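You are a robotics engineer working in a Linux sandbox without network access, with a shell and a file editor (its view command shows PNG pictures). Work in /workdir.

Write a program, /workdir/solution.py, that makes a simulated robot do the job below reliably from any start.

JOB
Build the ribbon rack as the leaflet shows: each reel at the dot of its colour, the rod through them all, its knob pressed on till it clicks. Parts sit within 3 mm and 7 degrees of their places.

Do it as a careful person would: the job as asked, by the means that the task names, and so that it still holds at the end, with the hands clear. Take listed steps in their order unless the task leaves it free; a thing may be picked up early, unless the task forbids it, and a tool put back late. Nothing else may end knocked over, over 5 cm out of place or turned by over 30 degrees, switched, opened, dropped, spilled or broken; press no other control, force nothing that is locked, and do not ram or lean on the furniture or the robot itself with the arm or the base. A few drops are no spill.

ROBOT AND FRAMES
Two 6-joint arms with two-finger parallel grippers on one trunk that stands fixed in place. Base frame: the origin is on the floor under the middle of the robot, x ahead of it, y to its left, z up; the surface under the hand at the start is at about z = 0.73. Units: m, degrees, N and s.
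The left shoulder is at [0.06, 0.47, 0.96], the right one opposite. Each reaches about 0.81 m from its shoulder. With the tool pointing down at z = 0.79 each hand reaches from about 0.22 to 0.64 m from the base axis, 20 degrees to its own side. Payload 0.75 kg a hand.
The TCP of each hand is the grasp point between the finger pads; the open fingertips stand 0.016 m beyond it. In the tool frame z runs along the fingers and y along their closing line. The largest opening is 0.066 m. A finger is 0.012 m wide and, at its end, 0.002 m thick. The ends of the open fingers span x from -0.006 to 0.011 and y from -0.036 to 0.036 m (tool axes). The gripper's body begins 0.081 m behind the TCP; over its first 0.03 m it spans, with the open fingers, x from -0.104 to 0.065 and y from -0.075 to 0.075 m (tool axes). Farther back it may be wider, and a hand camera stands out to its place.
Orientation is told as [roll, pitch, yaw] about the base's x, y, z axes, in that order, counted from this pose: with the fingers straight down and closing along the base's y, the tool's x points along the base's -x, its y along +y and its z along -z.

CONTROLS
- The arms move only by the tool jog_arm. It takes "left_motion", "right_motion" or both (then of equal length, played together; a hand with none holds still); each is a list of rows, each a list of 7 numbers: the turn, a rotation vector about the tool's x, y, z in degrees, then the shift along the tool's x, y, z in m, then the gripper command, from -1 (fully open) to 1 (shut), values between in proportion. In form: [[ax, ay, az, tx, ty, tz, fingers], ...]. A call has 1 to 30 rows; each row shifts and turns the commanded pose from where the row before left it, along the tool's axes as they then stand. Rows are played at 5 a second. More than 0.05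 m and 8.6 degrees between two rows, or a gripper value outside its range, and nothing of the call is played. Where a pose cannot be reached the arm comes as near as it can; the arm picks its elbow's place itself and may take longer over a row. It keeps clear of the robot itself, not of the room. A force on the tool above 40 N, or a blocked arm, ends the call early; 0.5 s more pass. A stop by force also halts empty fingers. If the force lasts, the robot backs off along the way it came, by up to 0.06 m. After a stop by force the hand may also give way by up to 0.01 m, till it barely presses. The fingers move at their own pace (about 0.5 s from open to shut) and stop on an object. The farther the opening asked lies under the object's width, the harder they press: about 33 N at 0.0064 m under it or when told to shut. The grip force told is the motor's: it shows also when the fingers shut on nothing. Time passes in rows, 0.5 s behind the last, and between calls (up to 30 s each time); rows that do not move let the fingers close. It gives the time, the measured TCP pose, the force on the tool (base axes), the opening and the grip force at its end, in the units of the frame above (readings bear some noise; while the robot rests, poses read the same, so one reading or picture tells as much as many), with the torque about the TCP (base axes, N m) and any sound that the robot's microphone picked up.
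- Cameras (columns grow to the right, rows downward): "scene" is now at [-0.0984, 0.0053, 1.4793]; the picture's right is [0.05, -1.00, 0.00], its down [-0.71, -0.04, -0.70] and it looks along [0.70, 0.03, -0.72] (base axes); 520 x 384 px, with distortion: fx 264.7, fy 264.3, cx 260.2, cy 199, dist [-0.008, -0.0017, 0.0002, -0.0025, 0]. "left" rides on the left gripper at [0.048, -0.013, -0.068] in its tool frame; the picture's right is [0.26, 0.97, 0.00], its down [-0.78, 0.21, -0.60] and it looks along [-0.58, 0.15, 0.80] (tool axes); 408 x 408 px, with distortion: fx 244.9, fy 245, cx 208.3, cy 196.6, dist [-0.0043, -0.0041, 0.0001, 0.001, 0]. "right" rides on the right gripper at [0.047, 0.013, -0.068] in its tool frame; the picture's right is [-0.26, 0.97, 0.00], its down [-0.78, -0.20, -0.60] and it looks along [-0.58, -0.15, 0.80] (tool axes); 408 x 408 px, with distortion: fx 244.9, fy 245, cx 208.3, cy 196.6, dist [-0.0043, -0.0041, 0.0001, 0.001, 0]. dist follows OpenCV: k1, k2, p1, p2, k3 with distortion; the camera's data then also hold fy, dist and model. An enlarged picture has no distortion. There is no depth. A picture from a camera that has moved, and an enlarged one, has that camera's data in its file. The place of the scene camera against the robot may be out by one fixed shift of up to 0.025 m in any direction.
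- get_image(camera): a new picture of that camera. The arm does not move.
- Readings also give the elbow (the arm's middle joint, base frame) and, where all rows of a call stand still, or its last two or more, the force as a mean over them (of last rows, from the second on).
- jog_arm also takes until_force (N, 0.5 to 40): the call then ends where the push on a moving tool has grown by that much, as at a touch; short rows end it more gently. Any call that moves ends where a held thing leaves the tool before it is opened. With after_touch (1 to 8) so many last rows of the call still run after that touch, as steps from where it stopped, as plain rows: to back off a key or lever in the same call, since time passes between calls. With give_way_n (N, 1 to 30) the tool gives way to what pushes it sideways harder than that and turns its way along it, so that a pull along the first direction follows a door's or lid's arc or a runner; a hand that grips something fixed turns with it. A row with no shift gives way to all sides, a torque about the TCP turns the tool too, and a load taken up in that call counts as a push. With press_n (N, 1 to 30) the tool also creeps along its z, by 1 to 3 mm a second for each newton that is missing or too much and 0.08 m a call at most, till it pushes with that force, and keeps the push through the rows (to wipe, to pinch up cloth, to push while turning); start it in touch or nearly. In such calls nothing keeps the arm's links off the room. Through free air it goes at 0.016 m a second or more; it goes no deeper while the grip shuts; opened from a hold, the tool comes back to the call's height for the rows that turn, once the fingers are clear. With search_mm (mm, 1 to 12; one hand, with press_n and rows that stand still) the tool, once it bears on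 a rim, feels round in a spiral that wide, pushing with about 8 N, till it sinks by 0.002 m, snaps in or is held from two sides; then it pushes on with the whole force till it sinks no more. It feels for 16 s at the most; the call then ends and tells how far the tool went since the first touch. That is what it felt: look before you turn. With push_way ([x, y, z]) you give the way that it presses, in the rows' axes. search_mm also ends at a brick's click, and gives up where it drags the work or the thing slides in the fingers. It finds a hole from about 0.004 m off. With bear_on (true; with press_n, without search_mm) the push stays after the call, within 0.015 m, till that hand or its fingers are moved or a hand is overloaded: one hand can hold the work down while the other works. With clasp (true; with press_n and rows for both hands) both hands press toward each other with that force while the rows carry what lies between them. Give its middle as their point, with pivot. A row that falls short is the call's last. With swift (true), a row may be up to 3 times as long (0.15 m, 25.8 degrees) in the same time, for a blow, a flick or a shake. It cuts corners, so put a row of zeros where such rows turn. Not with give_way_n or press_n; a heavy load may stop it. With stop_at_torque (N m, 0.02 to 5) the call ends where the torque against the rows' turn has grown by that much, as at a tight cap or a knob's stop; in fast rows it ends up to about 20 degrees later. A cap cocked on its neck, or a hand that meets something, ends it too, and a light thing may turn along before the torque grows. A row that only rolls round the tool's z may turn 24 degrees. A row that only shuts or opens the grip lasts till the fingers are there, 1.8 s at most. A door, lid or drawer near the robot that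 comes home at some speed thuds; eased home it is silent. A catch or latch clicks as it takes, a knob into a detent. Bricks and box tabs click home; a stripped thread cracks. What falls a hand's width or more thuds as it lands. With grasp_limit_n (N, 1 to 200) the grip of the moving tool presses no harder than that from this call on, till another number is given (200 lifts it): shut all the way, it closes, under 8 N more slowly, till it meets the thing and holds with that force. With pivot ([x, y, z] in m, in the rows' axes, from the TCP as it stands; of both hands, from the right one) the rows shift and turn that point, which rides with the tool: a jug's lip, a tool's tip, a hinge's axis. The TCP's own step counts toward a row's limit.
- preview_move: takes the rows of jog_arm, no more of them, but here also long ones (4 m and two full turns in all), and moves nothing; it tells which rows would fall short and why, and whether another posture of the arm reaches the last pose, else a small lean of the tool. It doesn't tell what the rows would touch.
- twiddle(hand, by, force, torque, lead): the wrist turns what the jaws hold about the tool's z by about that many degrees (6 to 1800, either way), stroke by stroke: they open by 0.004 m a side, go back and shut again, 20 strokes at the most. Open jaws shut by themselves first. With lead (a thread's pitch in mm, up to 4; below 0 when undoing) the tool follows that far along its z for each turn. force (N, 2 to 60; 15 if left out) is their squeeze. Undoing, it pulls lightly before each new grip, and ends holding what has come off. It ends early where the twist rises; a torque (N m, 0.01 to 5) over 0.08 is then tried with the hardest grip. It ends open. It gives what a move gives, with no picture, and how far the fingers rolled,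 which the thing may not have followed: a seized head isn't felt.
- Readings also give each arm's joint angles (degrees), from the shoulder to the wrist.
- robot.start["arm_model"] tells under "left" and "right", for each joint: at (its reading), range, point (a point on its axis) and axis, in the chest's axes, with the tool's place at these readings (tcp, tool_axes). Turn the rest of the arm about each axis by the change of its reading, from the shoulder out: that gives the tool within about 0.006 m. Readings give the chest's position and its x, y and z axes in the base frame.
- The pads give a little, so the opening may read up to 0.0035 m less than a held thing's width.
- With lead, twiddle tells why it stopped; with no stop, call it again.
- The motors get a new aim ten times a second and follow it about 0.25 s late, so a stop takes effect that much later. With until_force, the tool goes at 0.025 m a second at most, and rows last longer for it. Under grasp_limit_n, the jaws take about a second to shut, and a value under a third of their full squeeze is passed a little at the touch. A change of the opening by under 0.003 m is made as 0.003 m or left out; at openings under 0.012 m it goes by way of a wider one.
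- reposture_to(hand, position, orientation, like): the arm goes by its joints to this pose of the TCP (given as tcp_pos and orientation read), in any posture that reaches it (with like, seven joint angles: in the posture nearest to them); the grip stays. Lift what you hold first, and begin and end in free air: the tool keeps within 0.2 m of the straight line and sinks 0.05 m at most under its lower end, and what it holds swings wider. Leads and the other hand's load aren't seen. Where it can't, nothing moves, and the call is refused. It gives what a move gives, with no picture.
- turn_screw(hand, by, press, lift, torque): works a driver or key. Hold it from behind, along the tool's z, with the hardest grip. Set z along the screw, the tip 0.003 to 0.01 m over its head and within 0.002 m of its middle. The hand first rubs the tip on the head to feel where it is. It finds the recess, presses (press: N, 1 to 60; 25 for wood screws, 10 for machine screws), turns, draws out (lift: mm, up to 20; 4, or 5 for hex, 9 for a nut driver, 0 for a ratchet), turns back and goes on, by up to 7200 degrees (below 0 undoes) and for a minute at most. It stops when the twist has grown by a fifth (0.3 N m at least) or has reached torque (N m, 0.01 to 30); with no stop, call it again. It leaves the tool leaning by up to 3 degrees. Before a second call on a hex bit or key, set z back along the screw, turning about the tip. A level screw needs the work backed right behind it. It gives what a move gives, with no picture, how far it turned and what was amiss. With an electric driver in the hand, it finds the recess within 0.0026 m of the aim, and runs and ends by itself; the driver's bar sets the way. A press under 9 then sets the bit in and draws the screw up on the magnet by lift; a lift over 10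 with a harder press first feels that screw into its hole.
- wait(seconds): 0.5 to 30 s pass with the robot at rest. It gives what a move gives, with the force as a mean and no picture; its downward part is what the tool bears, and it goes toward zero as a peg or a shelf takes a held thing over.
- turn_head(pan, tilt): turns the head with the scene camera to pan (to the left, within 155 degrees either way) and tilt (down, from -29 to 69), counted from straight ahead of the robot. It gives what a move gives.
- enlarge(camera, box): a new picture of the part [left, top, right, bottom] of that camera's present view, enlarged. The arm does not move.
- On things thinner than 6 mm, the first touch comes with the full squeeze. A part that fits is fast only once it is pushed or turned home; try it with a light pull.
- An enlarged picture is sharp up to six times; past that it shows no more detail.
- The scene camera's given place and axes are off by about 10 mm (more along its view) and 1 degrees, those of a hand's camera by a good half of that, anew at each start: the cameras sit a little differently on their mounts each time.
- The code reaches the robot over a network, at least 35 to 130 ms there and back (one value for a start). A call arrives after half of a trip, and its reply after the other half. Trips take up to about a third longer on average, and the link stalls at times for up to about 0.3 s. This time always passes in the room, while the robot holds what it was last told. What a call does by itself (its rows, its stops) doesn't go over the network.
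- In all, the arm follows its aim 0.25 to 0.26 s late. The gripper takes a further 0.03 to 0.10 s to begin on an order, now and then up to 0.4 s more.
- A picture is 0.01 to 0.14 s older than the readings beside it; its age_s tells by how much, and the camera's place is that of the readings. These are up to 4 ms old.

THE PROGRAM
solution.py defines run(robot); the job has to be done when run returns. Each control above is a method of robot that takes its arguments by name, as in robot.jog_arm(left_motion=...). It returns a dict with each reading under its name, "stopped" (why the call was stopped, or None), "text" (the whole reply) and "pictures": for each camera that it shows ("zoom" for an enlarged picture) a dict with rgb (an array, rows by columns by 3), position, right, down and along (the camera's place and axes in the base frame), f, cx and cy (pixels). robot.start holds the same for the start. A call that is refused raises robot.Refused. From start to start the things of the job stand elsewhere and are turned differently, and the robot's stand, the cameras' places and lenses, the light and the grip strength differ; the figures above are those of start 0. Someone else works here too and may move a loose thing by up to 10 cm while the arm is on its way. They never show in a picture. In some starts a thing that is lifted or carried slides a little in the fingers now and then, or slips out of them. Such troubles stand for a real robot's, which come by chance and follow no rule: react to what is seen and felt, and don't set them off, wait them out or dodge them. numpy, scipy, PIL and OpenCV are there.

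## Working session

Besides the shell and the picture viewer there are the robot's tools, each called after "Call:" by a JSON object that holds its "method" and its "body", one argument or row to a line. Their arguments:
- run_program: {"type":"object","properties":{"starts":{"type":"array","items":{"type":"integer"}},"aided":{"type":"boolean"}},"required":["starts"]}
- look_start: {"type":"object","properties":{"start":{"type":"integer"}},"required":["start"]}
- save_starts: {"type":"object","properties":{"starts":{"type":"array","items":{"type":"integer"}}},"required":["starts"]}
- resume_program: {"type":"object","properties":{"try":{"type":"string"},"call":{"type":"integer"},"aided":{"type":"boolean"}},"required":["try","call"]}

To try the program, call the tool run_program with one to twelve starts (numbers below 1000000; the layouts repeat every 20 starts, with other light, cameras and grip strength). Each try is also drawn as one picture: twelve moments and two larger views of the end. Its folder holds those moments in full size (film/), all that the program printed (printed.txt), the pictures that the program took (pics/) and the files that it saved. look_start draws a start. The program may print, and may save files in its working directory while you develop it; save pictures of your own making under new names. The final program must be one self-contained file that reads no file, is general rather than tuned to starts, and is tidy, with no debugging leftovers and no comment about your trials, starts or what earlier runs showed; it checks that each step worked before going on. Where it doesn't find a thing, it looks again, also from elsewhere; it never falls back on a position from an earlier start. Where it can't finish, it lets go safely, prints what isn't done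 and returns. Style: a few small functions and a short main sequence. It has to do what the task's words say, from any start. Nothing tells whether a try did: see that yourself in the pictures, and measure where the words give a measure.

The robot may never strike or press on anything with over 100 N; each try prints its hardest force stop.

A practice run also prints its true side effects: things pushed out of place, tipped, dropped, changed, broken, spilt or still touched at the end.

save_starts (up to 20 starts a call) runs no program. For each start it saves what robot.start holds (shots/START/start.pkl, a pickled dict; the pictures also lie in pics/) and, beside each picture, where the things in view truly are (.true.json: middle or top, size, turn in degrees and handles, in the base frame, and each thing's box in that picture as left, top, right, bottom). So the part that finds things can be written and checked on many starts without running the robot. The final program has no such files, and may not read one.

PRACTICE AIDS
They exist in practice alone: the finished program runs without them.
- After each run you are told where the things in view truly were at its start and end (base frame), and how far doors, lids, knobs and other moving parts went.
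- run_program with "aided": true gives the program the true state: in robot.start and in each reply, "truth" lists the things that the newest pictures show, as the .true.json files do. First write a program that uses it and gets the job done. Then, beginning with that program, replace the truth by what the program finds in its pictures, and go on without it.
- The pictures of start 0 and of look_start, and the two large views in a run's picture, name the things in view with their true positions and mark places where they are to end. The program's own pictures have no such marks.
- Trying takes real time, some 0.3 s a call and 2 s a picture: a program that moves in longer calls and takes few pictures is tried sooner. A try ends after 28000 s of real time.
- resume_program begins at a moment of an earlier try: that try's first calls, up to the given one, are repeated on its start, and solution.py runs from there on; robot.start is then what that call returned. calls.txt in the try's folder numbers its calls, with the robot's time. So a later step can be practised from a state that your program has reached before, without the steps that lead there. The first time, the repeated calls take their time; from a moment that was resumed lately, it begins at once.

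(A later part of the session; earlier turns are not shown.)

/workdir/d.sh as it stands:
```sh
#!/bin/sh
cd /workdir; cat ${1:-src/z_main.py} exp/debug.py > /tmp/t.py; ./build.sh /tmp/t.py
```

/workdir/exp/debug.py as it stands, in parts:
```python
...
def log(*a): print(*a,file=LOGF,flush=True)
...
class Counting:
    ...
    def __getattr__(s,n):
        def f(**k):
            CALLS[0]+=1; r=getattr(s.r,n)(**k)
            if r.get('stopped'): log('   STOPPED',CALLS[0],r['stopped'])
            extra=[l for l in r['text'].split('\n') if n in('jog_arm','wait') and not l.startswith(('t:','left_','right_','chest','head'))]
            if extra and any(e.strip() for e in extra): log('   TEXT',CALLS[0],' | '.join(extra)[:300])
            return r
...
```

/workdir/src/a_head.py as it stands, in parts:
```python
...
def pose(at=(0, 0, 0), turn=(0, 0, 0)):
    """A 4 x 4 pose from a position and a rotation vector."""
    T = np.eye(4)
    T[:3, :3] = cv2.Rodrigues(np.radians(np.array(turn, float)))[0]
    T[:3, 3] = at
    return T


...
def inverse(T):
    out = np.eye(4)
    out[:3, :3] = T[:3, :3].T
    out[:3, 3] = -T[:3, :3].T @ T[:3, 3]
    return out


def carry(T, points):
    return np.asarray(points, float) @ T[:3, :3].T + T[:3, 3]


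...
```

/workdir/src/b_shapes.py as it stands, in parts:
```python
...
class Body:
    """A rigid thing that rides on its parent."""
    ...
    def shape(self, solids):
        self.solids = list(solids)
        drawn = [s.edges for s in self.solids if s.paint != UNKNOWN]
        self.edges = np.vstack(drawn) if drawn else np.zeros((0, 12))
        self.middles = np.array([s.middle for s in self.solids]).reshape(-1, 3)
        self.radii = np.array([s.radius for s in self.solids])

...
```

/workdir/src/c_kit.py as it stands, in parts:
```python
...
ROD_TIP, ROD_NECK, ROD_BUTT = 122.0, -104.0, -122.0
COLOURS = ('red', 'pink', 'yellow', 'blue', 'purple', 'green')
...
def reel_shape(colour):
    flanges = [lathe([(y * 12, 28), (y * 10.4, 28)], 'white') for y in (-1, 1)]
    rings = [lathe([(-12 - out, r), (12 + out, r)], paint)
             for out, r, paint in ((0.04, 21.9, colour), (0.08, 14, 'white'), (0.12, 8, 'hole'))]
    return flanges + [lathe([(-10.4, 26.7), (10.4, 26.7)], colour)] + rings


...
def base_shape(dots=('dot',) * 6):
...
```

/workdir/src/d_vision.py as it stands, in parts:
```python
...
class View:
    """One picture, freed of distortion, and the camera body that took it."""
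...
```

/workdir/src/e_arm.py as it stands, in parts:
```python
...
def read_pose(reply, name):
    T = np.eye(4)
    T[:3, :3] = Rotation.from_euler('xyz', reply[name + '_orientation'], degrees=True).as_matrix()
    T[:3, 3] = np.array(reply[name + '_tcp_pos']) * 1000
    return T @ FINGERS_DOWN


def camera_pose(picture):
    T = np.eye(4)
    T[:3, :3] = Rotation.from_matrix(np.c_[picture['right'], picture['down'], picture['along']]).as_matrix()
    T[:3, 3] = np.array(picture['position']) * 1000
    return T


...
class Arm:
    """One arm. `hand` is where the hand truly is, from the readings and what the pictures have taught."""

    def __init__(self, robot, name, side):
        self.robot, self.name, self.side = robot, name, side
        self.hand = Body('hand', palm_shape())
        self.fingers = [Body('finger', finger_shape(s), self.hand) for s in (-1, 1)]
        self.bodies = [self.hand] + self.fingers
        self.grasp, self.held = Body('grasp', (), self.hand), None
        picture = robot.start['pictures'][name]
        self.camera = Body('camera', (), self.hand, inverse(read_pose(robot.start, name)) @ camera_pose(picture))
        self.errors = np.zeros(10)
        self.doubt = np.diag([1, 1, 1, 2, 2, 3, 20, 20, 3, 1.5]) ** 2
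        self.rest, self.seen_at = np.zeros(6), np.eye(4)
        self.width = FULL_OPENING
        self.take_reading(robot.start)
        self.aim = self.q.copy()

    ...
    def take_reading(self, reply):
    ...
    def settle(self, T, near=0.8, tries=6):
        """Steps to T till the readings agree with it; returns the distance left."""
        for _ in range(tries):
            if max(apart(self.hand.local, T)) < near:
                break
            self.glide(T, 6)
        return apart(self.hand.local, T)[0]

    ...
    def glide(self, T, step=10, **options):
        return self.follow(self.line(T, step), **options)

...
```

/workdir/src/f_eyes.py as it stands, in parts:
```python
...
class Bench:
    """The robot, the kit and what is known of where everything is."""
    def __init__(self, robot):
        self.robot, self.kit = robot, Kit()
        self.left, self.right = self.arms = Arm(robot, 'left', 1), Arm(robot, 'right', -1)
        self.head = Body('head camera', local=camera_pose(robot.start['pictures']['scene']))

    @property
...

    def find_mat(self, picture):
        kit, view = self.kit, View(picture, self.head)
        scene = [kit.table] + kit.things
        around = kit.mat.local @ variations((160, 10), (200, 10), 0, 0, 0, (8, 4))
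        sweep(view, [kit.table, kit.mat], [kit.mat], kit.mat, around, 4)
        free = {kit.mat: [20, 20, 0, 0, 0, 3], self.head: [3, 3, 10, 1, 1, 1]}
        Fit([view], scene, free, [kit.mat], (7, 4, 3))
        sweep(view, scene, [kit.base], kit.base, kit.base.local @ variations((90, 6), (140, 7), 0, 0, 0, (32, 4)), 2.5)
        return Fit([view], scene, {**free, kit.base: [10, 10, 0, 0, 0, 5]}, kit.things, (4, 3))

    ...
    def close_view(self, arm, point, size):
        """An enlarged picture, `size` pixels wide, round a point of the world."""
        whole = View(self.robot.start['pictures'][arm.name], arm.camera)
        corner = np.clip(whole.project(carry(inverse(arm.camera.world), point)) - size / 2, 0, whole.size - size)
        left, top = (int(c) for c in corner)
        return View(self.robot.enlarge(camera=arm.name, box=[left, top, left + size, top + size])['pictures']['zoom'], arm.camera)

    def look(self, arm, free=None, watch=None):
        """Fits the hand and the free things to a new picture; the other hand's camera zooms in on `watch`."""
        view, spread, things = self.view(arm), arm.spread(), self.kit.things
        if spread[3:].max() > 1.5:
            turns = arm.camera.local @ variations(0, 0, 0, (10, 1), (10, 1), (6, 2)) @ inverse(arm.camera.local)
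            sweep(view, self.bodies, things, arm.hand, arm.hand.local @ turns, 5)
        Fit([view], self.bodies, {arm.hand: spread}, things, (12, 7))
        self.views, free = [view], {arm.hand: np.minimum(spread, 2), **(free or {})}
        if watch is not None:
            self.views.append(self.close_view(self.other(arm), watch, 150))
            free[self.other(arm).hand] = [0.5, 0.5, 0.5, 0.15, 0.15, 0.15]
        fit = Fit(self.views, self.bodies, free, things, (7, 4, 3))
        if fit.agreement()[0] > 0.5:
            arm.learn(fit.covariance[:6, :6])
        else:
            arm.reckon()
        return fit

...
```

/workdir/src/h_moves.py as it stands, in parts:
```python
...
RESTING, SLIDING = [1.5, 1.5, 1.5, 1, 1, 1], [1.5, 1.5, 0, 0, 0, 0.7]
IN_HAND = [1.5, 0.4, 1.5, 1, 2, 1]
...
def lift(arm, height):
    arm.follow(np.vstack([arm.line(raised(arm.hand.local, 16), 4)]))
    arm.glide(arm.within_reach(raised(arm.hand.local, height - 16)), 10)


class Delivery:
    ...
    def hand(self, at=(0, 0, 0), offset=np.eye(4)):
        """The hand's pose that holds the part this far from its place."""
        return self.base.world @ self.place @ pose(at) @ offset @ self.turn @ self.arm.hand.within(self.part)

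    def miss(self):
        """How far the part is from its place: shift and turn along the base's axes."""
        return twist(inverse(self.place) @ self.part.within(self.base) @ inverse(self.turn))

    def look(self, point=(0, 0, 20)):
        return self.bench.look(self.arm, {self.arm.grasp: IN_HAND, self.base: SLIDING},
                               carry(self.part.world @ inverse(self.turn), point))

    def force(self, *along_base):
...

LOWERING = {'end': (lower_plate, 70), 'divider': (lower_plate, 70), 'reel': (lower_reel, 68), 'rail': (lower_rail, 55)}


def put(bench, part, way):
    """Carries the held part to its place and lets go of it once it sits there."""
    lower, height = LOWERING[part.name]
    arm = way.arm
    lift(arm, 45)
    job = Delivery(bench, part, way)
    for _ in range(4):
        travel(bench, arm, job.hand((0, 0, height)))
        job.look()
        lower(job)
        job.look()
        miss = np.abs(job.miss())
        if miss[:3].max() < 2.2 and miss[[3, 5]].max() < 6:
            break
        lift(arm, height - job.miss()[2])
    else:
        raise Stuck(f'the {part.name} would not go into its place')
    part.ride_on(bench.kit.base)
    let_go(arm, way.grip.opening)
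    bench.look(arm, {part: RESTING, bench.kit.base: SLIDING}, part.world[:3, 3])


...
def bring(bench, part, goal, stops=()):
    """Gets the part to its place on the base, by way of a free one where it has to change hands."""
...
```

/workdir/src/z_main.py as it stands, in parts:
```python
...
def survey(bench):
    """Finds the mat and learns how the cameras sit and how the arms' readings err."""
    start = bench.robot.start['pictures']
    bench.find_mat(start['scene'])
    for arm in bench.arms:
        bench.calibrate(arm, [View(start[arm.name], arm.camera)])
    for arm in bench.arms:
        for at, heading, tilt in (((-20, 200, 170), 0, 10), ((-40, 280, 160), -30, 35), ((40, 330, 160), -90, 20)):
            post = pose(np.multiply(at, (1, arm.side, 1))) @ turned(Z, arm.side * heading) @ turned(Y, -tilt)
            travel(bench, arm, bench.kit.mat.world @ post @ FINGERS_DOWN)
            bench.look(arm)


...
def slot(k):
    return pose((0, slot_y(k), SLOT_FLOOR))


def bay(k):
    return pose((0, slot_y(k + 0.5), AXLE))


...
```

```bash
cd /workdir
cut -c1-210 runs/018_start2/log.txt | head -75; grep -c . runs/018_start2/log.txt; grep "^plan\|^put\|TEXT\|STOP" runs/018_start2/log.txt | tail -n +8 | cut -c1-160
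```

```text
   TEXT 1 left joints allow a turn about the tool's z of: [220.0, -120.0]
  s001 c2 survey l 0.95 | hand 11.4/6.0
   TEXT 3 left joints allow a turn about the tool's z of: [180.0, -170.0]
  s002 c4 survey l 0.95 | hand 1.7/0.8
   TEXT 5 left joints allow a turn about the tool's z of: [80.0, -270.0]
  s003 c6 survey l 0.91 | hand 4.0/0.3
   TEXT 7 right joints allow a turn about the tool's z of: [130.0, -210.0]
  s004 c8 survey r 0.96 | hand 12.2/2.6
   TEXT 9 right joints allow a turn about the tool's z of: [190.0, -160.0]
  s005 c10 survey r 0.96 | hand 1.1/0.2
   TEXT 11 right joints allow a turn about the tool's z of: [270.0, -80.0]
  s006 c12 survey r 0.82 | hand 1.2/0.3
plan c12 14s end cost 6.8 right tilt 42 at [-8.6  0.0 43.8] -> y 0
   TEXT 13 left joints allow a turn about the tool's z of: [90.0, -250.0]
  s007 c14 stand_by l 0.93 | hand 0.8/0.3 | base 0.6/0.1 (0.99 269)
   TEXT 15 right joints allow a turn about the tool's z of: [70.0, -280.0]
   TEXT 16 right joints allow a turn about the tool's z of: [40.0, -300.0]
  s008 c17 take r 0.90 | hand 0.4/0.4 | end 0.5/0.3 (0.72 64) | base 0.3/0.1 (0.98 62)
   TEXT 18 right joints allow a turn about the tool's z of: [30.0, -150.0]
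  s009 c19 take r 0.83 | hand 1.1/0.3 | end 0.7/0.2 (0.60 94) | base 0.3/0.1 (1.00 22)
   TEXT 20 right joints allow a turn about the tool's z of: [30.0, -150.0]
   TEXT 21 right joints allow a turn about the tool's z of: [30.0, -140.0]
   TEXT 22 right joints allow a turn about the tool's z of: [30.0, -150.0]
   TEXT 23 right joints allow a turn about the tool's z of: [30.0, -150.0]
   TEXT 24 right joints allow a turn about the tool's z of: [30.0, -150.0]
   TEXT 25 right joints allow a turn about the tool's z of: [30.0, -140.0]
   TEXT 26 right joints allow a turn about the tool's z of: [20.0, -320.0]
   TEXT 27 right joints allow a turn about the tool's z of: [20.0, -320.0]
  s010 c28 take r 0.84 | hand 0.1/0.1 | end 0.4/0.5 (0.56 66) | base 0.0/0.0 (1.00 3)
take c28 28s True open 5.1 grip err [ 0.2 -0.0  0.8  0.9  0.0  0.1]
   TEXT 29 right joints allow a turn about the tool's z of: [30.0, -320.0]
   TEXT 30 right joints allow a turn about the tool's z of: [40.0, -300.0]
   TEXT 31 right joints allow a turn about the tool's z of: [90.0, -250.0]
  s011 c33 put r 0.94 | hand 1.7/0.7 | grasp 0.3/0.6 (0.87 212) | base 0.5/0.1 (0.98 547) miss [-4.7 -0.4 60.7 -1.5  0.0 -0.1]
   TEXT 34 right joints allow a turn about the tool's z of: [70.0, -270.0]
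  s012 c36 lower_plate r 0.91 | hand 0.2/0.2 | grasp 0.5/0.1 (0.71 268) | base 0.1/0.1 (0.99 603) miss [ 3.6  0.4 19.5  6.1 -7.0 -0.4]
   TEXT 37 right joints allow a turn about the tool's z of: [70.0, -280.0]
   TEXT 38 right joints allow a turn about the tool's z of: [70.0, -280.0]
   TEXT 39 right joints allow a turn about the tool's z of: [70.0, -280.0]
   TEXT 40 right joints allow a turn about the tool's z of: [70.0, -280.0]
   TEXT 41 right joints allow a turn about the tool's z of: [70.0, -280.0]
   TEXT 42 right joints allow a turn about the tool's z of: [70.0, -280.0]
   TEXT 43 right joints allow a turn about the tool's z of: [90.0, -260.0]
  s013 c45 put r 0.88 | hand 0.4/0.2 | grasp 0.6/1.0 (0.62 238) | base 0.1/0.0 (0.99 643) miss [-0.3  0.5  0.0  0.2 -0.2 -0.1]
   TEXT 46 right joints allow a turn about the tool's z of: [90.0, -260.0]
   TEXT 47 right joints allow a turn about the tool's z of: [90.0, -260.0]
  s014 c49 put r 0.93 | hand 0.7/0.1 | end 0.9/0.5 (0.77 237) | base 0.3/0.0 (0.99 754)
put c49 59s end at [-0.4 -0.3 19.8 -0.2 -0.1 -0.4] base [55.3  0.1  0.0]
plan c49 59s end cost 2.2 left tilt 42 at [-8.6  0.0 43.8] -> y 102
   TEXT 50 right joints allow a turn about the tool's z of: [250.0, -90.0]
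   TEXT 51 right joints allow a turn about the tool's z of: [250.0, -90.0]
  s015 c52 stand_by r 0.88 | hand 0.9/0.2 | base 0.1/0.0 (0.97 269)
   TEXT 53 left joints allow a turn about the tool's z of: [250.0, -90.0]
   TEXT 54 left joints allow a turn about the tool's z of: [250.0, -90.0]
  s016 c55 take l 0.92 | hand 3.0/0.5 | end 0.3/0.1 (0.75 36) | base 0.2/0.0 (0.95 284)
   TEXT 56 left joints allow a turn about the tool's z of: [250.0, -90.0]
  s017 c57 take l 0.92 | hand 0.7/0.1 | end 0.6/0.2 (0.68 77) | base 0.1/0.0 (0.98 324)
   TEXT 58 left joints allow a turn about the tool's z of: [250.0, -90.0]
   TEXT 59 left joints allow a turn about the tool's z of: [250.0, -90.0]
   TEXT 60 left joints allow a turn about the tool's z of: [250.0, -90.0]
   TEXT 61 left joints allow a turn about the tool's z of: [250.0, -90.0]
   TEXT 62 left joints allow a turn about the tool's z of: [250.0, -90.0]
   TEXT 63 left joints allow a turn about the tool's z of: [250.0, -90.0]
   TEXT 64 left joints allow a turn about the tool's z of: [250.0, -90.0]
   TEXT 65 left joints allow a turn about the tool's z of: [250.0, -90.0]
   TEXT 66 left joints allow a turn about the tool's z of: [250.0, -90.0]
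   TEXT 67 left joints allow a turn about the tool's z of: [250.0, -90.0]
   TEXT 68 left joints allow a turn about the tool's z of: [250.0, -90.0]
  s018 c69 take l 0.91 | hand 0.4/0.1 | end 1.0/0.3 (0.63 83) | base 0.0/0.0 (0.99 296)
take c69 78s True open 4.9 grip err [ 2.7 -0.0  1.5  0.1  0.1  0.5]
   TEXT 70 left joints allow a turn about the tool's z of: [250.0, -90.0]
   TEXT 71 left joints allow a turn about the tool's z of: [250.0, -90.0]
   TEXT 72 left joints allow a turn about the tool's z of: [260.0, -90.0]
  s019 c74 put l 0.78 | hand 2.1/0.6 | grasp 0.9/1.1 (0.65 86) | base 2.1/0.0 (0.72 323) miss [ 0.1 -0.8 74.4  0.0 -1.0 -0.2]
   TEXT 75 left joints allow a turn about the tool's z of: [290.0, -60.0]
531
   TEXT 13 left joints allow a turn about the tool's z of: [90.0, -250.0]
   TEXT 15 right joints allow a turn about the tool's z of: [70.0, -280.0]
   TEXT 16 right joints allow a turn about the tool's z of: [40.0, -300.0]
   TEXT 18 right joints allow a turn about the tool's z of: [30.0, -150.0]
   TEXT 20 right joints allow a turn about the tool's z of: [30.0, -150.0]
   TEXT 21 right joints allow a turn about the tool's z of: [30.0, -140.0]
   TEXT 22 right joints allow a turn about the tool's z of: [30.0, -150.0]
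   TEXT 23 right joints allow a turn about the tool's z of: [30.0, -150.0]
   TEXT 24 right joints allow a turn about the tool's z of: [30.0, -150.0]
   TEXT 25 right joints allow a turn about the tool's z of: [30.0, -140.0]
   TEXT 26 right joints allow a turn about the tool's z of: [20.0, -320.0]
   TEXT 27 right joints allow a turn about the tool's z of: [20.0, -320.0]
   TEXT 29 right joints allow a turn about the tool's z of: [30.0, -320.0]
   TEXT 30 right joints allow a turn about the tool's z of: [40.0, -300.0]
   TEXT 31 right joints allow a turn about the tool's z of: [90.0, -250.0]
   TEXT 34 right joints allow a turn about the tool's z of: [70.0, -270.0]
   TEXT 37 right joints allow a turn about the tool's z of: [70.0, -280.0]
   TEXT 38 right joints allow a turn about the tool's z of: [70.0, -280.0]
   TEXT 39 right joints allow a turn about the tool's z of: [70.0, -280.0]
   TEXT 40 right joints allow a turn about the tool's z of: [70.0, -280.0]
   TEXT 41 right joints allow a turn about the tool's z of: [70.0, -280.0]
   TEXT 42 right joints allow a turn about the tool's z of: [70.0, -280.0]
   TEXT 43 right joints allow a turn about the tool's z of: [90.0, -260.0]
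   TEXT 46 right joints allow a turn about the tool's z of: [90.0, -260.0]
   TEXT 47 right joints allow a turn about the tool's z of: [90.0, -260.0]
put c49 59s end at [-0.4 -0.3 19.8 -0.2 -0.1 -0.4] base [55.3  0.1  0.0]
plan c49 59s end cost 2.2 left tilt 42 at [-8.6  0.0 43.8] -> y 102
   TEXT 50 right joints allow a turn about the tool's z of: [250.0, -90.0]
   TEXT 51 right joints allow a turn about the tool's z of: [250.0, -90.0]
   TEXT 53 left joints allow a turn about the tool's z of: [250.0, -90.0]
   TEXT 54 left joints allow a turn about the tool's z of: [250.0, -90.0]
   TEXT 56 left joints allow a turn about the tool's z of: [250.0, -90.0]
   TEXT 58 left joints allow a turn about the tool's z of: [250.0, -90.0]
   TEXT 59 left joints allow a turn about the tool's z of: [250.0, -90.0]
   TEXT 60 left joints allow a turn about the tool's z of: [250.0, -90.0]
   TEXT 61 left joints allow a turn about the tool's z of: [250.0, -90.0]
   TEXT 62 left joints allow a turn about the tool's z of: [250.0, -90.0]
   TEXT 63 left joints allow a turn about the tool's z of: [250.0, -90.0]
   TEXT 64 left joints allow a turn about the tool's z of: [250.0, -90.0]
   TEXT 65 left joints allow a turn about the tool's z of: [250.0, -90.0]
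   TEXT 66 left joints allow a turn about the tool's z of: [250.0, -90.0]
   TEXT 67 left joints allow a turn about the tool's z of: [250.0, -90.0]
   TEXT 68 left joints allow a turn about the tool's z of: [250.0, -90.0]
   TEXT 70 left joints allow a turn about the tool's z of: [250.0, -90.0]
   TEXT 71 left joints allow a turn about the tool's z of: [250.0, -90.0]
   TEXT 72 left joints allow a turn about the tool's z of: [260.0, -90.0]
   TEXT 75 left joints allow a turn about the tool's z of: [290.0, -60.0]
   TEXT 78 left joints allow a turn about the tool's z of: [290.0, -50.0]
   TEXT 79 left joints allow a turn about the tool's z of: [290.0, -50.0]
   TEXT 80 left joints allow a turn about the tool's z of: [290.0, -50.0]
   TEXT 81 left joints allow a turn about the tool's z of: [290.0, -50.0]
   TEXT 82 left joints allow a turn about the tool's z of: [290.0, -50.0]
   TEXT 83 left joints allow a turn about the tool's z of: [290.0, -50.0]
   TEXT 84 left joints allow a turn about the tool's z of: [270.0, -80.0]
   TEXT 87 left joints allow a turn about the tool's z of: [270.0, -80.0]
   TEXT 88 left joints allow a turn about the tool's z of: [270.0, -80.0]
put c90 110s end at [  0.4 101.7  20.0  -0.3  -0.1   0.5] base [54.7  0.7  0.0]
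plan c90 110s end cost 3.5 right tilt 10 at [-0.0  0.0 46.2] -> y -102
   TEXT 91 left joints allow a turn about the tool's z of: [110.0, -240.0]
   TEXT 92 left joints allow a turn about the tool's z of: [100.0, -240.0]
   TEXT 94 right joints allow a turn about the tool's z of: [140.0, -200.0]
   TEXT 96 right joints allow a turn about the tool's z of: [140.0, -200.0]
   TEXT 98 right joints allow a turn about the tool's z of: [140.0, -200.0]
   TEXT 99 right joints allow a turn about the tool's z of: [140.0, -200.0]
   TEXT 100 right joints allow a turn about the tool's z of: [140.0, -200.0]
   TEXT 101 right joints allow a turn about the tool's z of: [140.0, -200.0]
   TEXT 102 right joints allow a turn about the tool's z of: [140.0, -200.0]
   TEXT 103 right joints allow a turn about the tool's z of: [140.0, -200.0]
   TEXT 105 right joints allow a turn about the tool's z of: [140.0, -200.0]
   TEXT 106 right joints allow a turn about the tool's z of: [140.0, -200.0]
   TEXT 107 right joints allow a turn about the tool's z of: [130.0, -210.0]
   TEXT 110 right joints allow a turn about the tool's z of: [130.0, -220.0]
   TEXT 113 right joints allow a turn about the tool's z of: [120.0, -220.0]
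   TEXT 114 right joints allow a turn about the tool's z of: [120.0, -220.0]
   TEXT 115 right joints allow a turn about the tool's z of: [130.0, -220.0]
   TEXT 118 right joints allow a turn about the tool's z of: [130.0, -220.0]
   TEXT 119 right joints allow a turn about the tool's z of: [130.0, -220.0]
put c121 155s end at [   0.4 -103.0   19.5   -1.3   -0.3    0.2] base [54.6  0.2  0.0]
plan c121 155s divider cost 6.6 right tilt 50 at [-10.5   0.0  42.4] -> y 0
   TEXT 122 left joints allow a turn about the tool's z of: [90.0, -250.0]
   TEXT 124 right joints allow a turn about the tool's z of: [50.0, -300.0]
   TEXT 126 right joints allow a turn about the tool's z of: [40.0, -300.0]
   TEXT 128 right joints allow a turn about the tool's z of: [40.0, -300.0]
   TEXT 129 right joints allow a turn about the tool's z of: [40.0, -300.0]
   TEXT 130 right joints allow a turn about the tool's z of: [40.0, -300.0]
   TEXT 131 right joints allow a turn about the tool's z of: [40.0, -300.0]
   TEXT 133 right joints allow a turn about the tool's z of: [40.0, -300.0]
   TEXT 134 right joints allow a turn about the tool's z of: [50.0, -290.0]
   TEXT 135 right joints allow a turn about the tool's z of: [80.0, -260.0]
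   TEXT 138 right joints allow a turn about the tool's z of: [50.0, -290.0]
   TEXT 141 right joints allow a turn about the tool's z of: [50.0, -290.0]
   TEXT 142 right joints allow a turn about the tool's z of: [50.0, -290.0]
   TEXT 143 right joints allow a turn about the tool's z of: [50.0, -290.0]
   TEXT 144 right joints allow a turn about the tool's z of: [50.0, -290.0]
   TEXT 145 right joints allow a turn about the tool's z of: [50.0, -290.0]
   TEXT 146 right joints allow a turn about the tool's z of: [50.0, -290.0]
   TEXT 147 right joints allow a turn about the tool's z of: [70.0, -270.0]
   TEXT 150 right joints allow a turn about the tool's z of: [70.0, -270.0]
   TEXT 151 right joints allow a turn about the tool's z of: [70.0, -270.0]
put c153 198s divider at [-0.2  0.5 19.8  0.7  0.1 -0.7] base [54.5  0.3  0.1]
plan c153 198s divider cost 2.3 left tilt 42 at [-8.6  0.0 43.8] -> y 68
   TEXT 154 right joints allow a turn about the tool's z of: [240.0, -100.0]
   TEXT 155 right joints allow a turn about the tool's z of: [250.0, -90.0]
   TEXT 157 left joints allow a turn about the tool's z of: [250.0, -100.0]
   TEXT 158 left joints allow a turn about the tool's z of: [250.0, -90.0]
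   TEXT 160 left joints allow a turn about the tool's z of: [250.0, -90.0]
   TEXT 162 left joints allow a turn about the tool's z of: [250.0, -90.0]
   TEXT 163 left joints allow a turn about the tool's z of: [250.0, -90.0]
   TEXT 164 left joints allow a turn about the tool's z of: [250.0, -90.0]
   TEXT 165 left joints allow a turn about the tool's z of: [250.0, -90.0]
   TEXT 166 left joints allow a turn about the tool's z of: [250.0, -90.0]
   TEXT 167 left joints allow a turn about the tool's z of: [250.0, -90.0]
   TEXT 168 left joints allow a turn about the tool's z of: [250.0, -90.0]
   TEXT 170 left joints allow a turn about the tool's z of: [250.0, -90.0]
   TEXT 171 left joints allow a turn about the tool's z of: [250.0, -90.0]
   TEXT 172 left joints allow a turn about the tool's z of: [250.0, -90.0]
   TEXT 175 left joints allow a turn about the tool's z of: [280.0, -60.0]
   TEXT 178 left joints allow a turn about the tool's z of: [290.0, -60.0]
   TEXT 179 left joints allow a turn about the tool's z of: [260.0, -80.0]
   TEXT 182 left joints allow a turn about the tool's z of: [260.0, -80.0]
   TEXT 183 left joints allow a turn about the tool's z of: [260.0, -80.0]
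put c185 243s divider at [ 0.5 67.9 20.0 -0.3  0.0  0.4] base [54.6  0.9  0.0]
plan c185 243s divider cost 4.1 right tilt 50 at [-10.5   0.0  42.4] -> y 34
   TEXT 186 left joints allow a turn about the tool's z of: [90.0, -250.0]
   TEXT 187 left joints allow a turn about the tool's z of: [80.0, -260.0]
< truncated lines 202-257 >
... allow a turn about the tool's z of: [150.0, -200.0]
   TEXT 268 right joints allow a turn about the tool's z of: [150.0, -200.0]
   TEXT 269 right joints allow a turn about the tool's z of: [120.0, -230.0]
   TEXT 272 right joints allow a turn about the tool's z of: [110.0, -240.0]
   TEXT 275 right joints allow a turn about the tool's z of: [110.0, -240.0]
   TEXT 276 right joints allow a turn about the tool's z of: [110.0, -240.0]
   TEXT 277 right joints allow a turn about the tool's z of: [110.0, -240.0]
   TEXT 278 right joints allow a turn about the tool's z of: [110.0, -240.0]
   TEXT 279 right joints allow a turn about the tool's z of: [110.0, -240.0]
   TEXT 280 right joints allow a turn about the tool's z of: [120.0, -230.0]
   TEXT 283 right joints allow a turn about the tool's z of: [120.0, -230.0]
   TEXT 284 right joints allow a turn about the tool's z of: [120.0, -230.0]
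put c286 390s divider at [  0.1 -33.6  19.8   0.6  -0.2  -0.1] base [54.3  0.4  0.1]
plan c286 390s divider cost 2.7 right tilt 19 at [-2.8  0.0 46.0] -> y -68
   TEXT 287 left joints allow a turn about the tool's z of: [100.0, -240.0]
   TEXT 289 right joints allow a turn about the tool's z of: [160.0, -190.0]
   TEXT 291 right joints allow a turn about the tool's z of: [160.0, -190.0]
   TEXT 293 right joints allow a turn about the tool's z of: [160.0, -190.0]
   TEXT 294 right joints allow a turn about the tool's z of: [160.0, -190.0]
   TEXT 295 right joints allow a turn about the tool's z of: [160.0, -190.0]
   TEXT 296 right joints allow a turn about the tool's z of: [160.0, -190.0]
   TEXT 297 right joints allow a turn about the tool's z of: [160.0, -190.0]
   TEXT 298 right joints allow a turn about the tool's z of: [160.0, -190.0]
   TEXT 299 right joints allow a turn about the tool's z of: [160.0, -190.0]
   TEXT 300 right joints allow a turn about the tool's z of: [160.0, -190.0]
   TEXT 301 right joints allow a turn about the tool's z of: [160.0, -190.0]
   TEXT 302 right joints allow a turn about the tool's z of: [160.0, -190.0]
   TEXT 303 right joints allow a turn about the tool's z of: [160.0, -190.0]
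   TEXT 305 right joints allow a turn about the tool's z of: [160.0, -190.0]
   TEXT 306 right joints allow a turn about the tool's z of: [160.0, -190.0]
   TEXT 307 right joints allow a turn about the tool's z of: [120.0, -220.0]
   TEXT 310 right joints allow a turn about the tool's z of: [110.0, -240.0]
   TEXT 313 right joints allow a turn about the tool's z of: [110.0, -240.0]
   TEXT 314 right joints allow a turn about the tool's z of: [110.0, -240.0]
   TEXT 315 right joints allow a turn about the tool's z of: [110.0, -240.0]
   TEXT 316 right joints allow a turn about the tool's z of: [110.0, -240.0]
   TEXT 317 right joints allow a turn about the tool's z of: [110.0, -240.0]
   TEXT 318 right joints allow a turn about the tool's z of: [110.0, -240.0]
   TEXT 319 right joints allow a turn about the tool's z of: [120.0, -230.0]
   TEXT 322 right joints allow a turn about the tool's z of: [120.0, -230.0]
   TEXT 323 right joints allow a turn about the tool's z of: [120.0, -230.0]
put c325 444s divider at [  0.3 -67.7  19.8   0.7  -0.1   0.2] base [54.3 -0.1  0.1]
plan c325 445s reel cost 5.0 left tilt 32 at [0.0 6.6 5.3] -> y -85
   TEXT 326 right joints allow a turn about the tool's z of: [260.0, -80.0]
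   TEXT 327 right joints allow a turn about the tool's z of: [260.0, -80.0]
   TEXT 329 left joints allow a turn about the tool's z of: [210.0, -140.0]
   TEXT 330 left joints allow a turn about the tool's z of: [240.0, -110.0]
   TEXT 332 left joints allow a turn about the tool's z of: [230.0, -110.0]
   TEXT 334 left joints allow a turn about the tool's z of: [230.0, -110.0]
   TEXT 335 left joints allow a turn about the tool's z of: [230.0, -110.0]
   TEXT 336 left joints allow a turn about the tool's z of: [230.0, -110.0]
   TEXT 338 left joints allow a turn about the tool's z of: [240.0, -110.0]
   TEXT 339 left joints allow a turn about the tool's z of: [240.0, -100.0]
   TEXT 340 left joints allow a turn about the tool's z of: [300.0, -40.0]
   TEXT 343 left joints allow a turn about the tool's z of: [300.0, -40.0]
   TEXT 346 left joints allow a turn about the tool's z of: [300.0, -50.0]
   TEXT 347 left joints allow a turn about the tool's z of: [300.0, -50.0]
   TEXT 348 left joints allow a turn about the tool's z of: [300.0, -40.0]
   TEXT 349 left joints allow a turn about the tool's z of: [300.0, -40.0]
   TEXT 350 left joints allow a turn about the tool's z of: [300.0, -50.0]
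   TEXT 351 left joints allow a turn about the tool's z of: [300.0, -50.0]
   TEXT 352 left joints allow a turn about the tool's z of: [300.0, -50.0]
   TEXT 353 left joints allow a turn about the tool's z of: [300.0, -50.0]
   TEXT 356 left joints allow a turn about the tool's z of: [300.0, -50.0]
   TEXT 359 left joints allow a turn about the tool's z of: [300.0, -50.0]
   TEXT 360 left joints allow a turn about the tool's z of: [300.0, -50.0]
put c362 500s reel at [ -0.8 -85.8  59.8   0.2 -22.5   0.1] base [54.4  0.3 -0.0]
plan c362 501s reel cost 3.2 left tilt 24 at [-0.0 -0.7  8.4] -> y -51
   TEXT 363 right joints allow a turn about the tool's z of: [260.0, -90.0]
   TEXT 365 left joints allow a turn about the tool's z of: [310.0, -30.0]
   TEXT 367 left joints allow a turn about the tool's z of: [310.0, -30.0]
   TEXT 369 left joints allow a turn about the tool's z of: [310.0, -30.0]
   TEXT 370 left joints allow a turn about the tool's z of: [310.0, -30.0]
   TEXT 371 left joints allow a turn about the tool's z of: [310.0, -30.0]
   TEXT 372 left joints allow a turn about the tool's z of: [310.0, -30.0]
   TEXT 374 left joints allow a turn about the tool's z of: [310.0, -30.0]
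   TEXT 375 left joints allow a turn about the tool's z of: [310.0, -30.0]
   TEXT 376 left joints allow a turn about the tool's z of: [200.0, -140.0]
   TEXT 377 left joints allow a turn about the tool's z of: [120.0, -220.0]
   TEXT 380 left joints allow a turn about the tool's z of: [130.0, -220.0]
   TEXT 383 left joints allow a turn about the tool's z of: [120.0, -220.0]
   TEXT 384 left joints allow a turn about the tool's z of: [120.0, -220.0]
   TEXT 385 left joints allow a turn about the tool's z of: [130.0, -220.0]
   TEXT 386 left joints allow a turn about the tool's z of: [130.0, -220.0]
   TEXT 387 left joints allow a turn about the tool's z of: [130.0, -220.0]
   TEXT 388 left joints allow a turn about the tool's z of: [130.0, -220.0]
   TEXT 389 left joints allow a turn about the tool's z of: [130.0, -220.0]
   TEXT 390 left joints allow a turn about the tool's z of: [120.0, -220.0]
   TEXT 393 left joints allow a turn about the tool's z of: [120.0, -220.0]
   TEXT 396 left joints allow a turn about the tool's z of: [120.0, -220.0]
   TEXT 397 left joints allow a turn about the tool's z of: [120.0, -220.0]
put c399 554s reel at [  -0.9  -52.3   60.7   35.8   -3.3 -175.7] base [54.4  0.6 -0.0]
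plan c399 554s reel cost 2.1 left tilt 24 at [-0.0 -0.7  8.4] -> y -17
   TEXT 400 right joints allow a turn about the tool's z of: [250.0, -90.0]
   TEXT 402 left joints allow a turn about the tool's z of: [60.0, -280.0]
   TEXT 404 left joints allow a turn about the tool's z of: [60.0, -290.0]
   TEXT 406 left joints allow a turn about the tool's z of: [60.0, -290.0]
   TEXT 407 left joints allow a turn about the tool's z of: [60.0, -290.0]
   TEXT 408 left joints allow a turn about the tool's z of: [60.0, -290.0]
   TEXT 409 left joints allow a turn about the tool's z of: [60.0, -290.0]
   TEXT 410 left joints allow a turn about the tool's z of: [60.0, -290.0]
   TEXT 411 left joints allow a turn about the tool's z of: [60.0, -280.0]
   TEXT 412 left joints allow a turn about the tool's z of: [60.0, -290.0]
   TEXT 413 left joints allow a turn about the tool's z of: [60.0, -290.0]
   TEXT 414 left joints allow a turn about the tool's z of: [60.0, -290.0]
   TEXT 415 left joints allow a turn about the tool's z of: [60.0, -290.0]
   TEXT 417 left joints allow a turn about the tool's z of: [60.0, -280.0]
   TEXT 418 left joints allow a turn about the tool's z of: [60.0, -280.0]
   TEXT 419 left joints allow a turn about the tool's z of: [120.0, -220.0]
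   TEXT 422 left joints allow a turn about the tool's z of: [120.0, -220.0]
   TEXT 425 left joints allow a turn about the tool's z of: [120.0, -220.0]
   TEXT 426 left joints allow a turn about the tool's z of: [120.0, -220.0]
   TEXT 427 left joints allow a turn about the tool's z of: [120.0, -220.0]
   TEXT 428 left joints allow a turn about the tool's z of: [120.0, -220.0]
   TEXT 429 left joints allow a turn about the tool's z of: [120.0, -220.0]
   TEXT 430 left joints allow a turn about the tool's z of: [120.0, -220.0]
   TEXT 431 left joints allow a turn about the tool's z of: [120.0, -220.0]
   TEXT 432 left joints allow a turn about the tool's z of: [120.0, -220.0]
   TEXT 435 left joints allow a turn about the tool's z of: [120.0, -230.0]
   TEXT 438 left joints allow a turn about the tool's z of: [120.0, -230.0]
   TEXT 439 left joints allow a turn about the tool's z of: [120.0, -230.0]
put c441 609s reel at [ -1.0 -18.0  60.0  -0.3 -14.7   0.1] base [54.5  0.7 -0.0]
plan c441 609s reel cost 1.6 left tilt 15 at [0.0 0.5 8.5] -> y 17
   TEXT 442 right joints allow a turn about the tool's z of: [250.0, -90.0]
   TEXT 444 left joints allow a turn about the tool's z of: [220.0, -130.0]
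   TEXT 445 left joints allow a turn about the tool's z of: [280.0, -60.0]
   TEXT 447 left joints allow a turn about the tool's z of: [280.0, -60.0]
   TEXT 449 left joints allow a turn about the tool's z of: [280.0, -60.0]
   TEXT 450 left joints allow a turn about the tool's z of: [280.0, -60.0]
   TEXT 451 left joints allow a turn about the tool's z of: [280.0, -60.0]
   TEXT 452 left joints allow a turn about the tool's z of: [280.0, -60.0]
   TEXT 454 left joints allow a turn about the tool's z of: [280.0, -60.0]
   TEXT 455 left joints allow a turn about the tool's z of: [280.0, -60.0]
   TEXT 456 left joints allow a turn about the tool's z of: [190.0, -160.0]
   TEXT 457 left joints allow a turn about the tool's z of: [120.0, -220.0]
   TEXT 460 left joints allow a turn about the tool's z of: [120.0, -220.0]
   TEXT 463 left joints allow a turn about the tool's z of: [120.0, -220.0]
   TEXT 464 left joints allow a turn about the tool's z of: [120.0, -220.0]
   TEXT 465 left joints allow a turn about the tool's z of: [120.0, -220.0]
   TEXT 466 left joints allow a turn about the tool's z of: [120.0, -220.0]
   TEXT 467 left joints allow a turn about the tool's z of: [120.0, -220.0]
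   TEXT 468 left joints allow a turn about the tool's z of: [120.0, -220.0]
   TEXT 471 left joints allow a turn about the tool's z of: [120.0, -220.0]
   TEXT 474 left joints allow a turn about the tool's z of: [120.0, -220.0]
   TEXT 475 left joints allow a turn about the tool's z of: [120.0, -220.0]
put c477 657s reel at [ -0.1  16.4  60.0  -0.8  -0.2 180.0] base [54.5  0.7  0.0]
plan c477 657s reel cost 1.4 left tilt 15 at [0.0 0.5 8.5] -> y 51
   TEXT 478 right joints allow a turn about the tool's z of: [240.0, -100.0]
   TEXT 480 left joints allow a turn about the tool's z of: [90.0, -250.0]
   TEXT 482 left joints allow a turn about the tool's z of: [90.0, -260.0]
   TEXT 484 left joints allow a turn about the tool's z of: [90.0, -250.0]
   TEXT 485 left joints allow a turn about the tool's z of: [90.0, -250.0]
   TEXT 486 left joints allow a turn about the tool's z of: [90.0, -250.0]
   TEXT 487 left joints allow a turn about the tool's z of: [90.0, -260.0]
   TEXT 488 left joints allow a turn about the tool's z of: [90.0, -260.0]
   TEXT 490 left joints allow a turn about the tool's z of: [90.0, -250.0]
   TEXT 491 left joints allow a turn about the tool's z of: [90.0, -250.0]
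   TEXT 492 left joints allow a turn about the tool's z of: [120.0, -230.0]
   TEXT 495 left joints allow a turn about the tool's z of: [120.0, -230.0]
   TEXT 498 left joints allow a turn about the tool's z of: [120.0, -230.0]
   TEXT 499 left joints allow a turn about the tool's z of: [120.0, -230.0]
   TEXT 500 left joints allow a turn about the tool's z of: [120.0, -230.0]
   TEXT 501 left joints allow a turn about the tool's z of: [120.0, -230.0]
   TEXT 502 left joints allow a turn about the tool's z of: [120.0, -230.0]
   TEXT 503 left joints allow a turn about the tool's z of: [120.0, -230.0]
   TEXT 504 left joints allow a turn about the tool's z of: [120.0, -230.0]
   TEXT 505 left joints allow a turn about the tool's z of: [120.0, -230.0]
   TEXT 508 left joints allow a turn about the tool's z of: [120.0, -230.0]
   TEXT 511 left joints allow a turn about the tool's z of: [120.0, -230.0]
   TEXT 512 left joints allow a turn about the tool's z of: [120.0, -230.0]
put c514 704s reel at [ 0.8 51.2 60.0 -0.0 -7.1  0.3] base [54.4  0.5  0.0]
plan c514 704s reel cost 1.0 left tilt 15 at [0.0 0.5 8.5] -> y 85
   TEXT 515 right joints allow a turn about the tool's z of: [240.0, -100.0]
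   TEXT 517 left joints allow a turn about the tool's z of: [220.0, -120.0]
   TEXT 518 left joints allow a turn about the tool's z of: [290.0, -50.0]
   TEXT 520 left joints allow a turn about the tool's z of: [300.0, -50.0]
   TEXT 522 left joints allow a turn about the tool's z of: [300.0, -50.0]
   TEXT 523 left joints allow a turn about the tool's z of: [300.0, -50.0]
   TEXT 524 left joints allow a turn about the tool's z of: [300.0, -50.0]
   TEXT 525 left joints allow a turn about the tool's z of: [300.0, -50.0]
   TEXT 527 left joints allow a turn about the tool's z of: [300.0, -50.0]
   TEXT 528 left joints allow a turn about the tool's z of: [290.0, -50.0]
   TEXT 529 left joints allow a turn about the tool's z of: [180.0, -160.0]
   TEXT 530 left joints allow a turn about the tool's z of: [110.0, -230.0]
   TEXT 533 left joints allow a turn about the tool's z of: [110.0, -230.0]
   TEXT 536 left joints allow a turn about the tool's z of: [110.0, -230.0]
   TEXT 537 left joints allow a turn about the tool's z of: [110.0, -230.0]
   TEXT 538 left joints allow a turn about the tool's z of: [110.0, -230.0]
   TEXT 539 left joints allow a turn about the tool's z of: [110.0, -230.0]
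   TEXT 540 left joints allow a turn about the tool's z of: [110.0, -230.0]
   TEXT 541 left joints allow a turn about the tool's z of: [110.0, -230.0]
   TEXT 542 left joints allow a turn about the tool's z of: [110.0, -230.0]
   TEXT 543 left joints allow a turn about the tool's z of: [110.0, -230.0]
   TEXT 546 left joints allow a turn about the tool's z of: [110.0, -230.0]
   TEXT 549 left joints allow a turn about the tool's z of: [110.0, -230.0]
   TEXT 550 left joints allow a turn about the tool's z of: [110.0, -230.0]
put c552 756s reel at [  0.4  83.2  60.0  -0.3   0.7 179.9] base [54.2  0.4  0.0]
```

View /workdir/runs/018_start2/film.png

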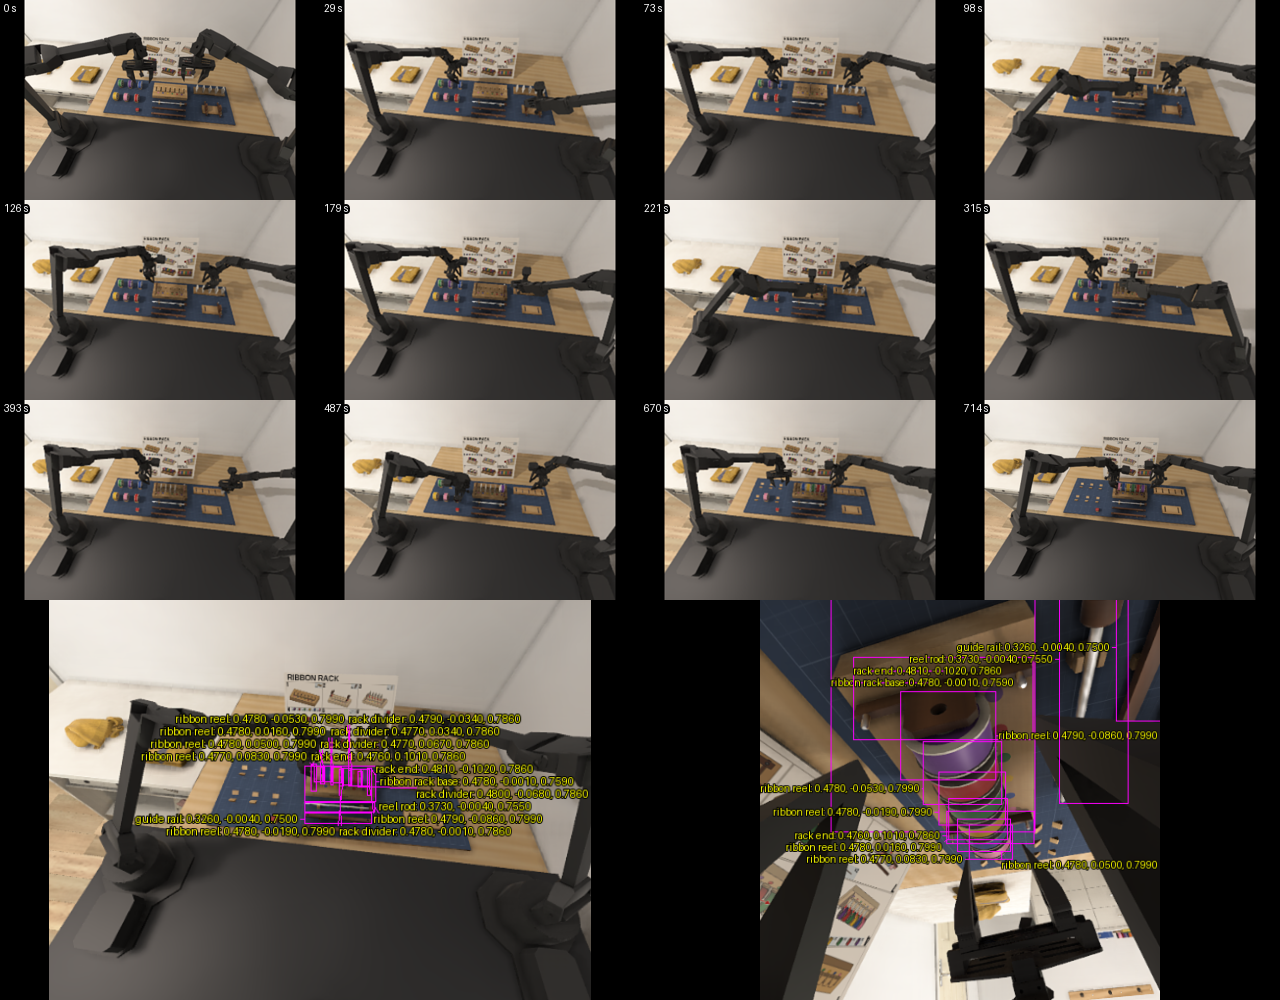

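```bash
cd /workdir && python3 - <<'E'
p='exp/debug.py'; s=open(p).read()
s=s.replace("'chest','head'))]","'chest','head','left joints','right joints'))]")
open(p,'w').write(s)
p='src/e_arm.py'; s=open(p).read()
s=s.replace('''    def __init__(self, robot, name, side):''','''    def __init__(self, robot, name, side, reading):''')
s=s.replace('''        picture = robot.start['pictures'][name]
        self.camera = Body('camera', (), self.hand, inverse(read_pose(robot.start, name)) @ camera_pose(picture))
''','''        picture = robot.get_image(camera=name)['pictures'][name]
        self.camera = Body('camera', (), self.hand, inverse(read_pose(reading, name)) @ camera_pose(picture))
        self.first_view = View(picture, self.camera)
''').replace("self.take_reading(robot.start)","self.take_reading(reading)")
open(p,'w').write(s)
p='src/f_eyes.py'; s=open(p).read()
s=s.replace('''        self.left, self.right = self.arms = Arm(robot, 'left', 1), Arm(robot, 'right', -1)
        self.head = Body('head camera', local=camera_pose(robot.start['pictures']['scene']))
''','''        reading = robot.wait(seconds=0.5)
        self.left, self.right = self.arms = Arm(robot, 'left', 1, reading), Arm(robot, 'right', -1, reading)
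        self.head = Body('head camera')
''')
s=s.replace('''    def find_mat(self, picture):
        kit, view = self.kit, View(picture, self.head)
''','''    def find_mat(self):
        picture = self.robot.get_image(camera='scene')['pictures']['scene']
        self.head.local = camera_pose(picture)
        kit, view = self.kit, View(picture, self.head)
''')
s=s.replace("        whole = View(self.robot.start['pictures'][arm.name], arm.camera)\n","        whole = arm.first_view\n")
s=s.replace("def look(self, arm, free=None, watch=None):","def look(self, arm, free=None, watch=None, zoom=None):")
s=s.replace('''        if watch is not None:
''','''        if zoom is not None:
            self.views.append(self.close_view(arm, zoom, 110))
        if watch is not None:
''')
open(p,'w').write(s)
p='src/h_moves.py'; s=open(p).read()
s=s.replace('''    def look(self, point=(0, 0, 20)):
        return self.bench.look(self.arm, {self.arm.grasp: IN_HAND, self.base: SLIDING},
                               carry(self.part.world @ inverse(self.turn), point))
''','''    def look(self, point=(0, 0, 20), zoom=None):
        frame = self.part.world @ inverse(self.turn)
        return self.bench.look(self.arm, {self.arm.grasp: IN_HAND, self.base: SLIDING}, carry(frame, point),
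                               None if zoom is None else carry(frame, zoom))
''')
s=s.replace('''LOWERING = {'end': (lower_plate, 70), 'divider': (lower_plate, 70), 'reel': (lower_reel, 68), 'rail': (lower_rail, 55)}
''','''def thread_rod(job):
    arm, tip, middle = job.arm, (0, ROD_TIP, 0), (0, 40, 0)
    arm.glide(job.hand((0, -242, 2)), 8)
    job.look(middle, tip)
    arm.settle(job.hand((0, -232, 2)), 1.0)
    job.look(middle, tip)
    arm.settle(job.hand((0, -230, 2)), 1.0, 3)
    for y in (-212, -178, -144, -110, -76, -42, -8, 0):
        arm.glide(job.hand((0, y, 1.2)), 4)
        job.look((0, -80, 0))


def slip_on_knob(job):
    arm = job.arm
    arm.glide(job.hand((0, 26, 0)), 8)
    job.look((0, -10, 0))
    arm.settle(job.hand((0, 19, 0)), 0.7)
    job.look((0, -10, 0))
    arm.settle(job.hand((0, 18, 0)), 0.7, 3)
    for y in (14, 10, 7, 4, 1):
        arm.glide(job.hand((0, y, 0)), 2)
        job.look((0, -10, 0))


LOWERING = {'end': (lower_plate, (0, 0, 70)), 'divider': (lower_plate, (0, 0, 70)), 'reel': (lower_reel, (0, 0, 68)),
            'rail': (lower_rail, (0, 0, 55)), 'rod': (thread_rod, (0, -262, 15)), 'knob': (slip_on_knob, (0, 40, 20))}
''')
s=s.replace("lower, height = LOWERING","lower, vantage = LOWERING").replace("job.hand((0, 0, height))","job.hand(vantage)").replace("lift(arm, height - job.miss()[2])","arm.glide(job.hand(np.multiply(vantage, np.abs(vantage) == np.abs(vantage).max())), 5)")
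open(p,'w').write(s)
p='src/z_main.py'; s=open(p).read()
s=s.replace('''    start = bench.robot.start['pictures']
    bench.find_mat(start['scene'])
''','''    bench.find_mat()
''').replace("[View(start[arm.name], arm.camera)]","[arm.first_view]")
open(p,'w').write(s)
E
cat > exp/r0.py <<'E'
def resumed(robot):
    bench=Bench(robot); kit=bench.kit
    for reel, colour in zip(kit.reels, COLOURS): reel.shape(reel_shape(colour))
    reels = [kit.reels[k] for k in (4, 0, 5, 2, 3, 1)]
    kit.base.shape(base_shape([COLOURS[kit.reels.index(r)] for r in reels]))
    for p,k in zip(kit.ends+kit.dividers,(6,0,5,4,3,2,1)): p.parent,p.local=kit.base,slot(k)
    for k,p in enumerate(reels): p.parent,p.local=kit.base,bay(k)
    for arm in bench.arms:
        robot.jog_arm(**{arm.name+'_motion':[[0,0,0,0,0,-0.03,-1]]*3}); arm.take_reading(robot.wait(seconds=0.5)); arm.aim=arm.q.copy(); arm.first_view=bench.view(arm)
    survey(bench)
    return bench
E
cat > exp/r1.py <<'E'
def run(robot):
    bench=resumed(robot); kit=bench.kit
    bring(bench,kit.rod,pose((0,-1,58)))
E
cat > r.sh <<'E'
#!/bin/sh
cd /workdir; cat src/z_main.py exp/r0.py exp/$1.py > /tmp/u.py; ./d.sh /tmp/u.py
E
chmod +x r.sh; ./r.sh r1
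```

```text
(no output)
```

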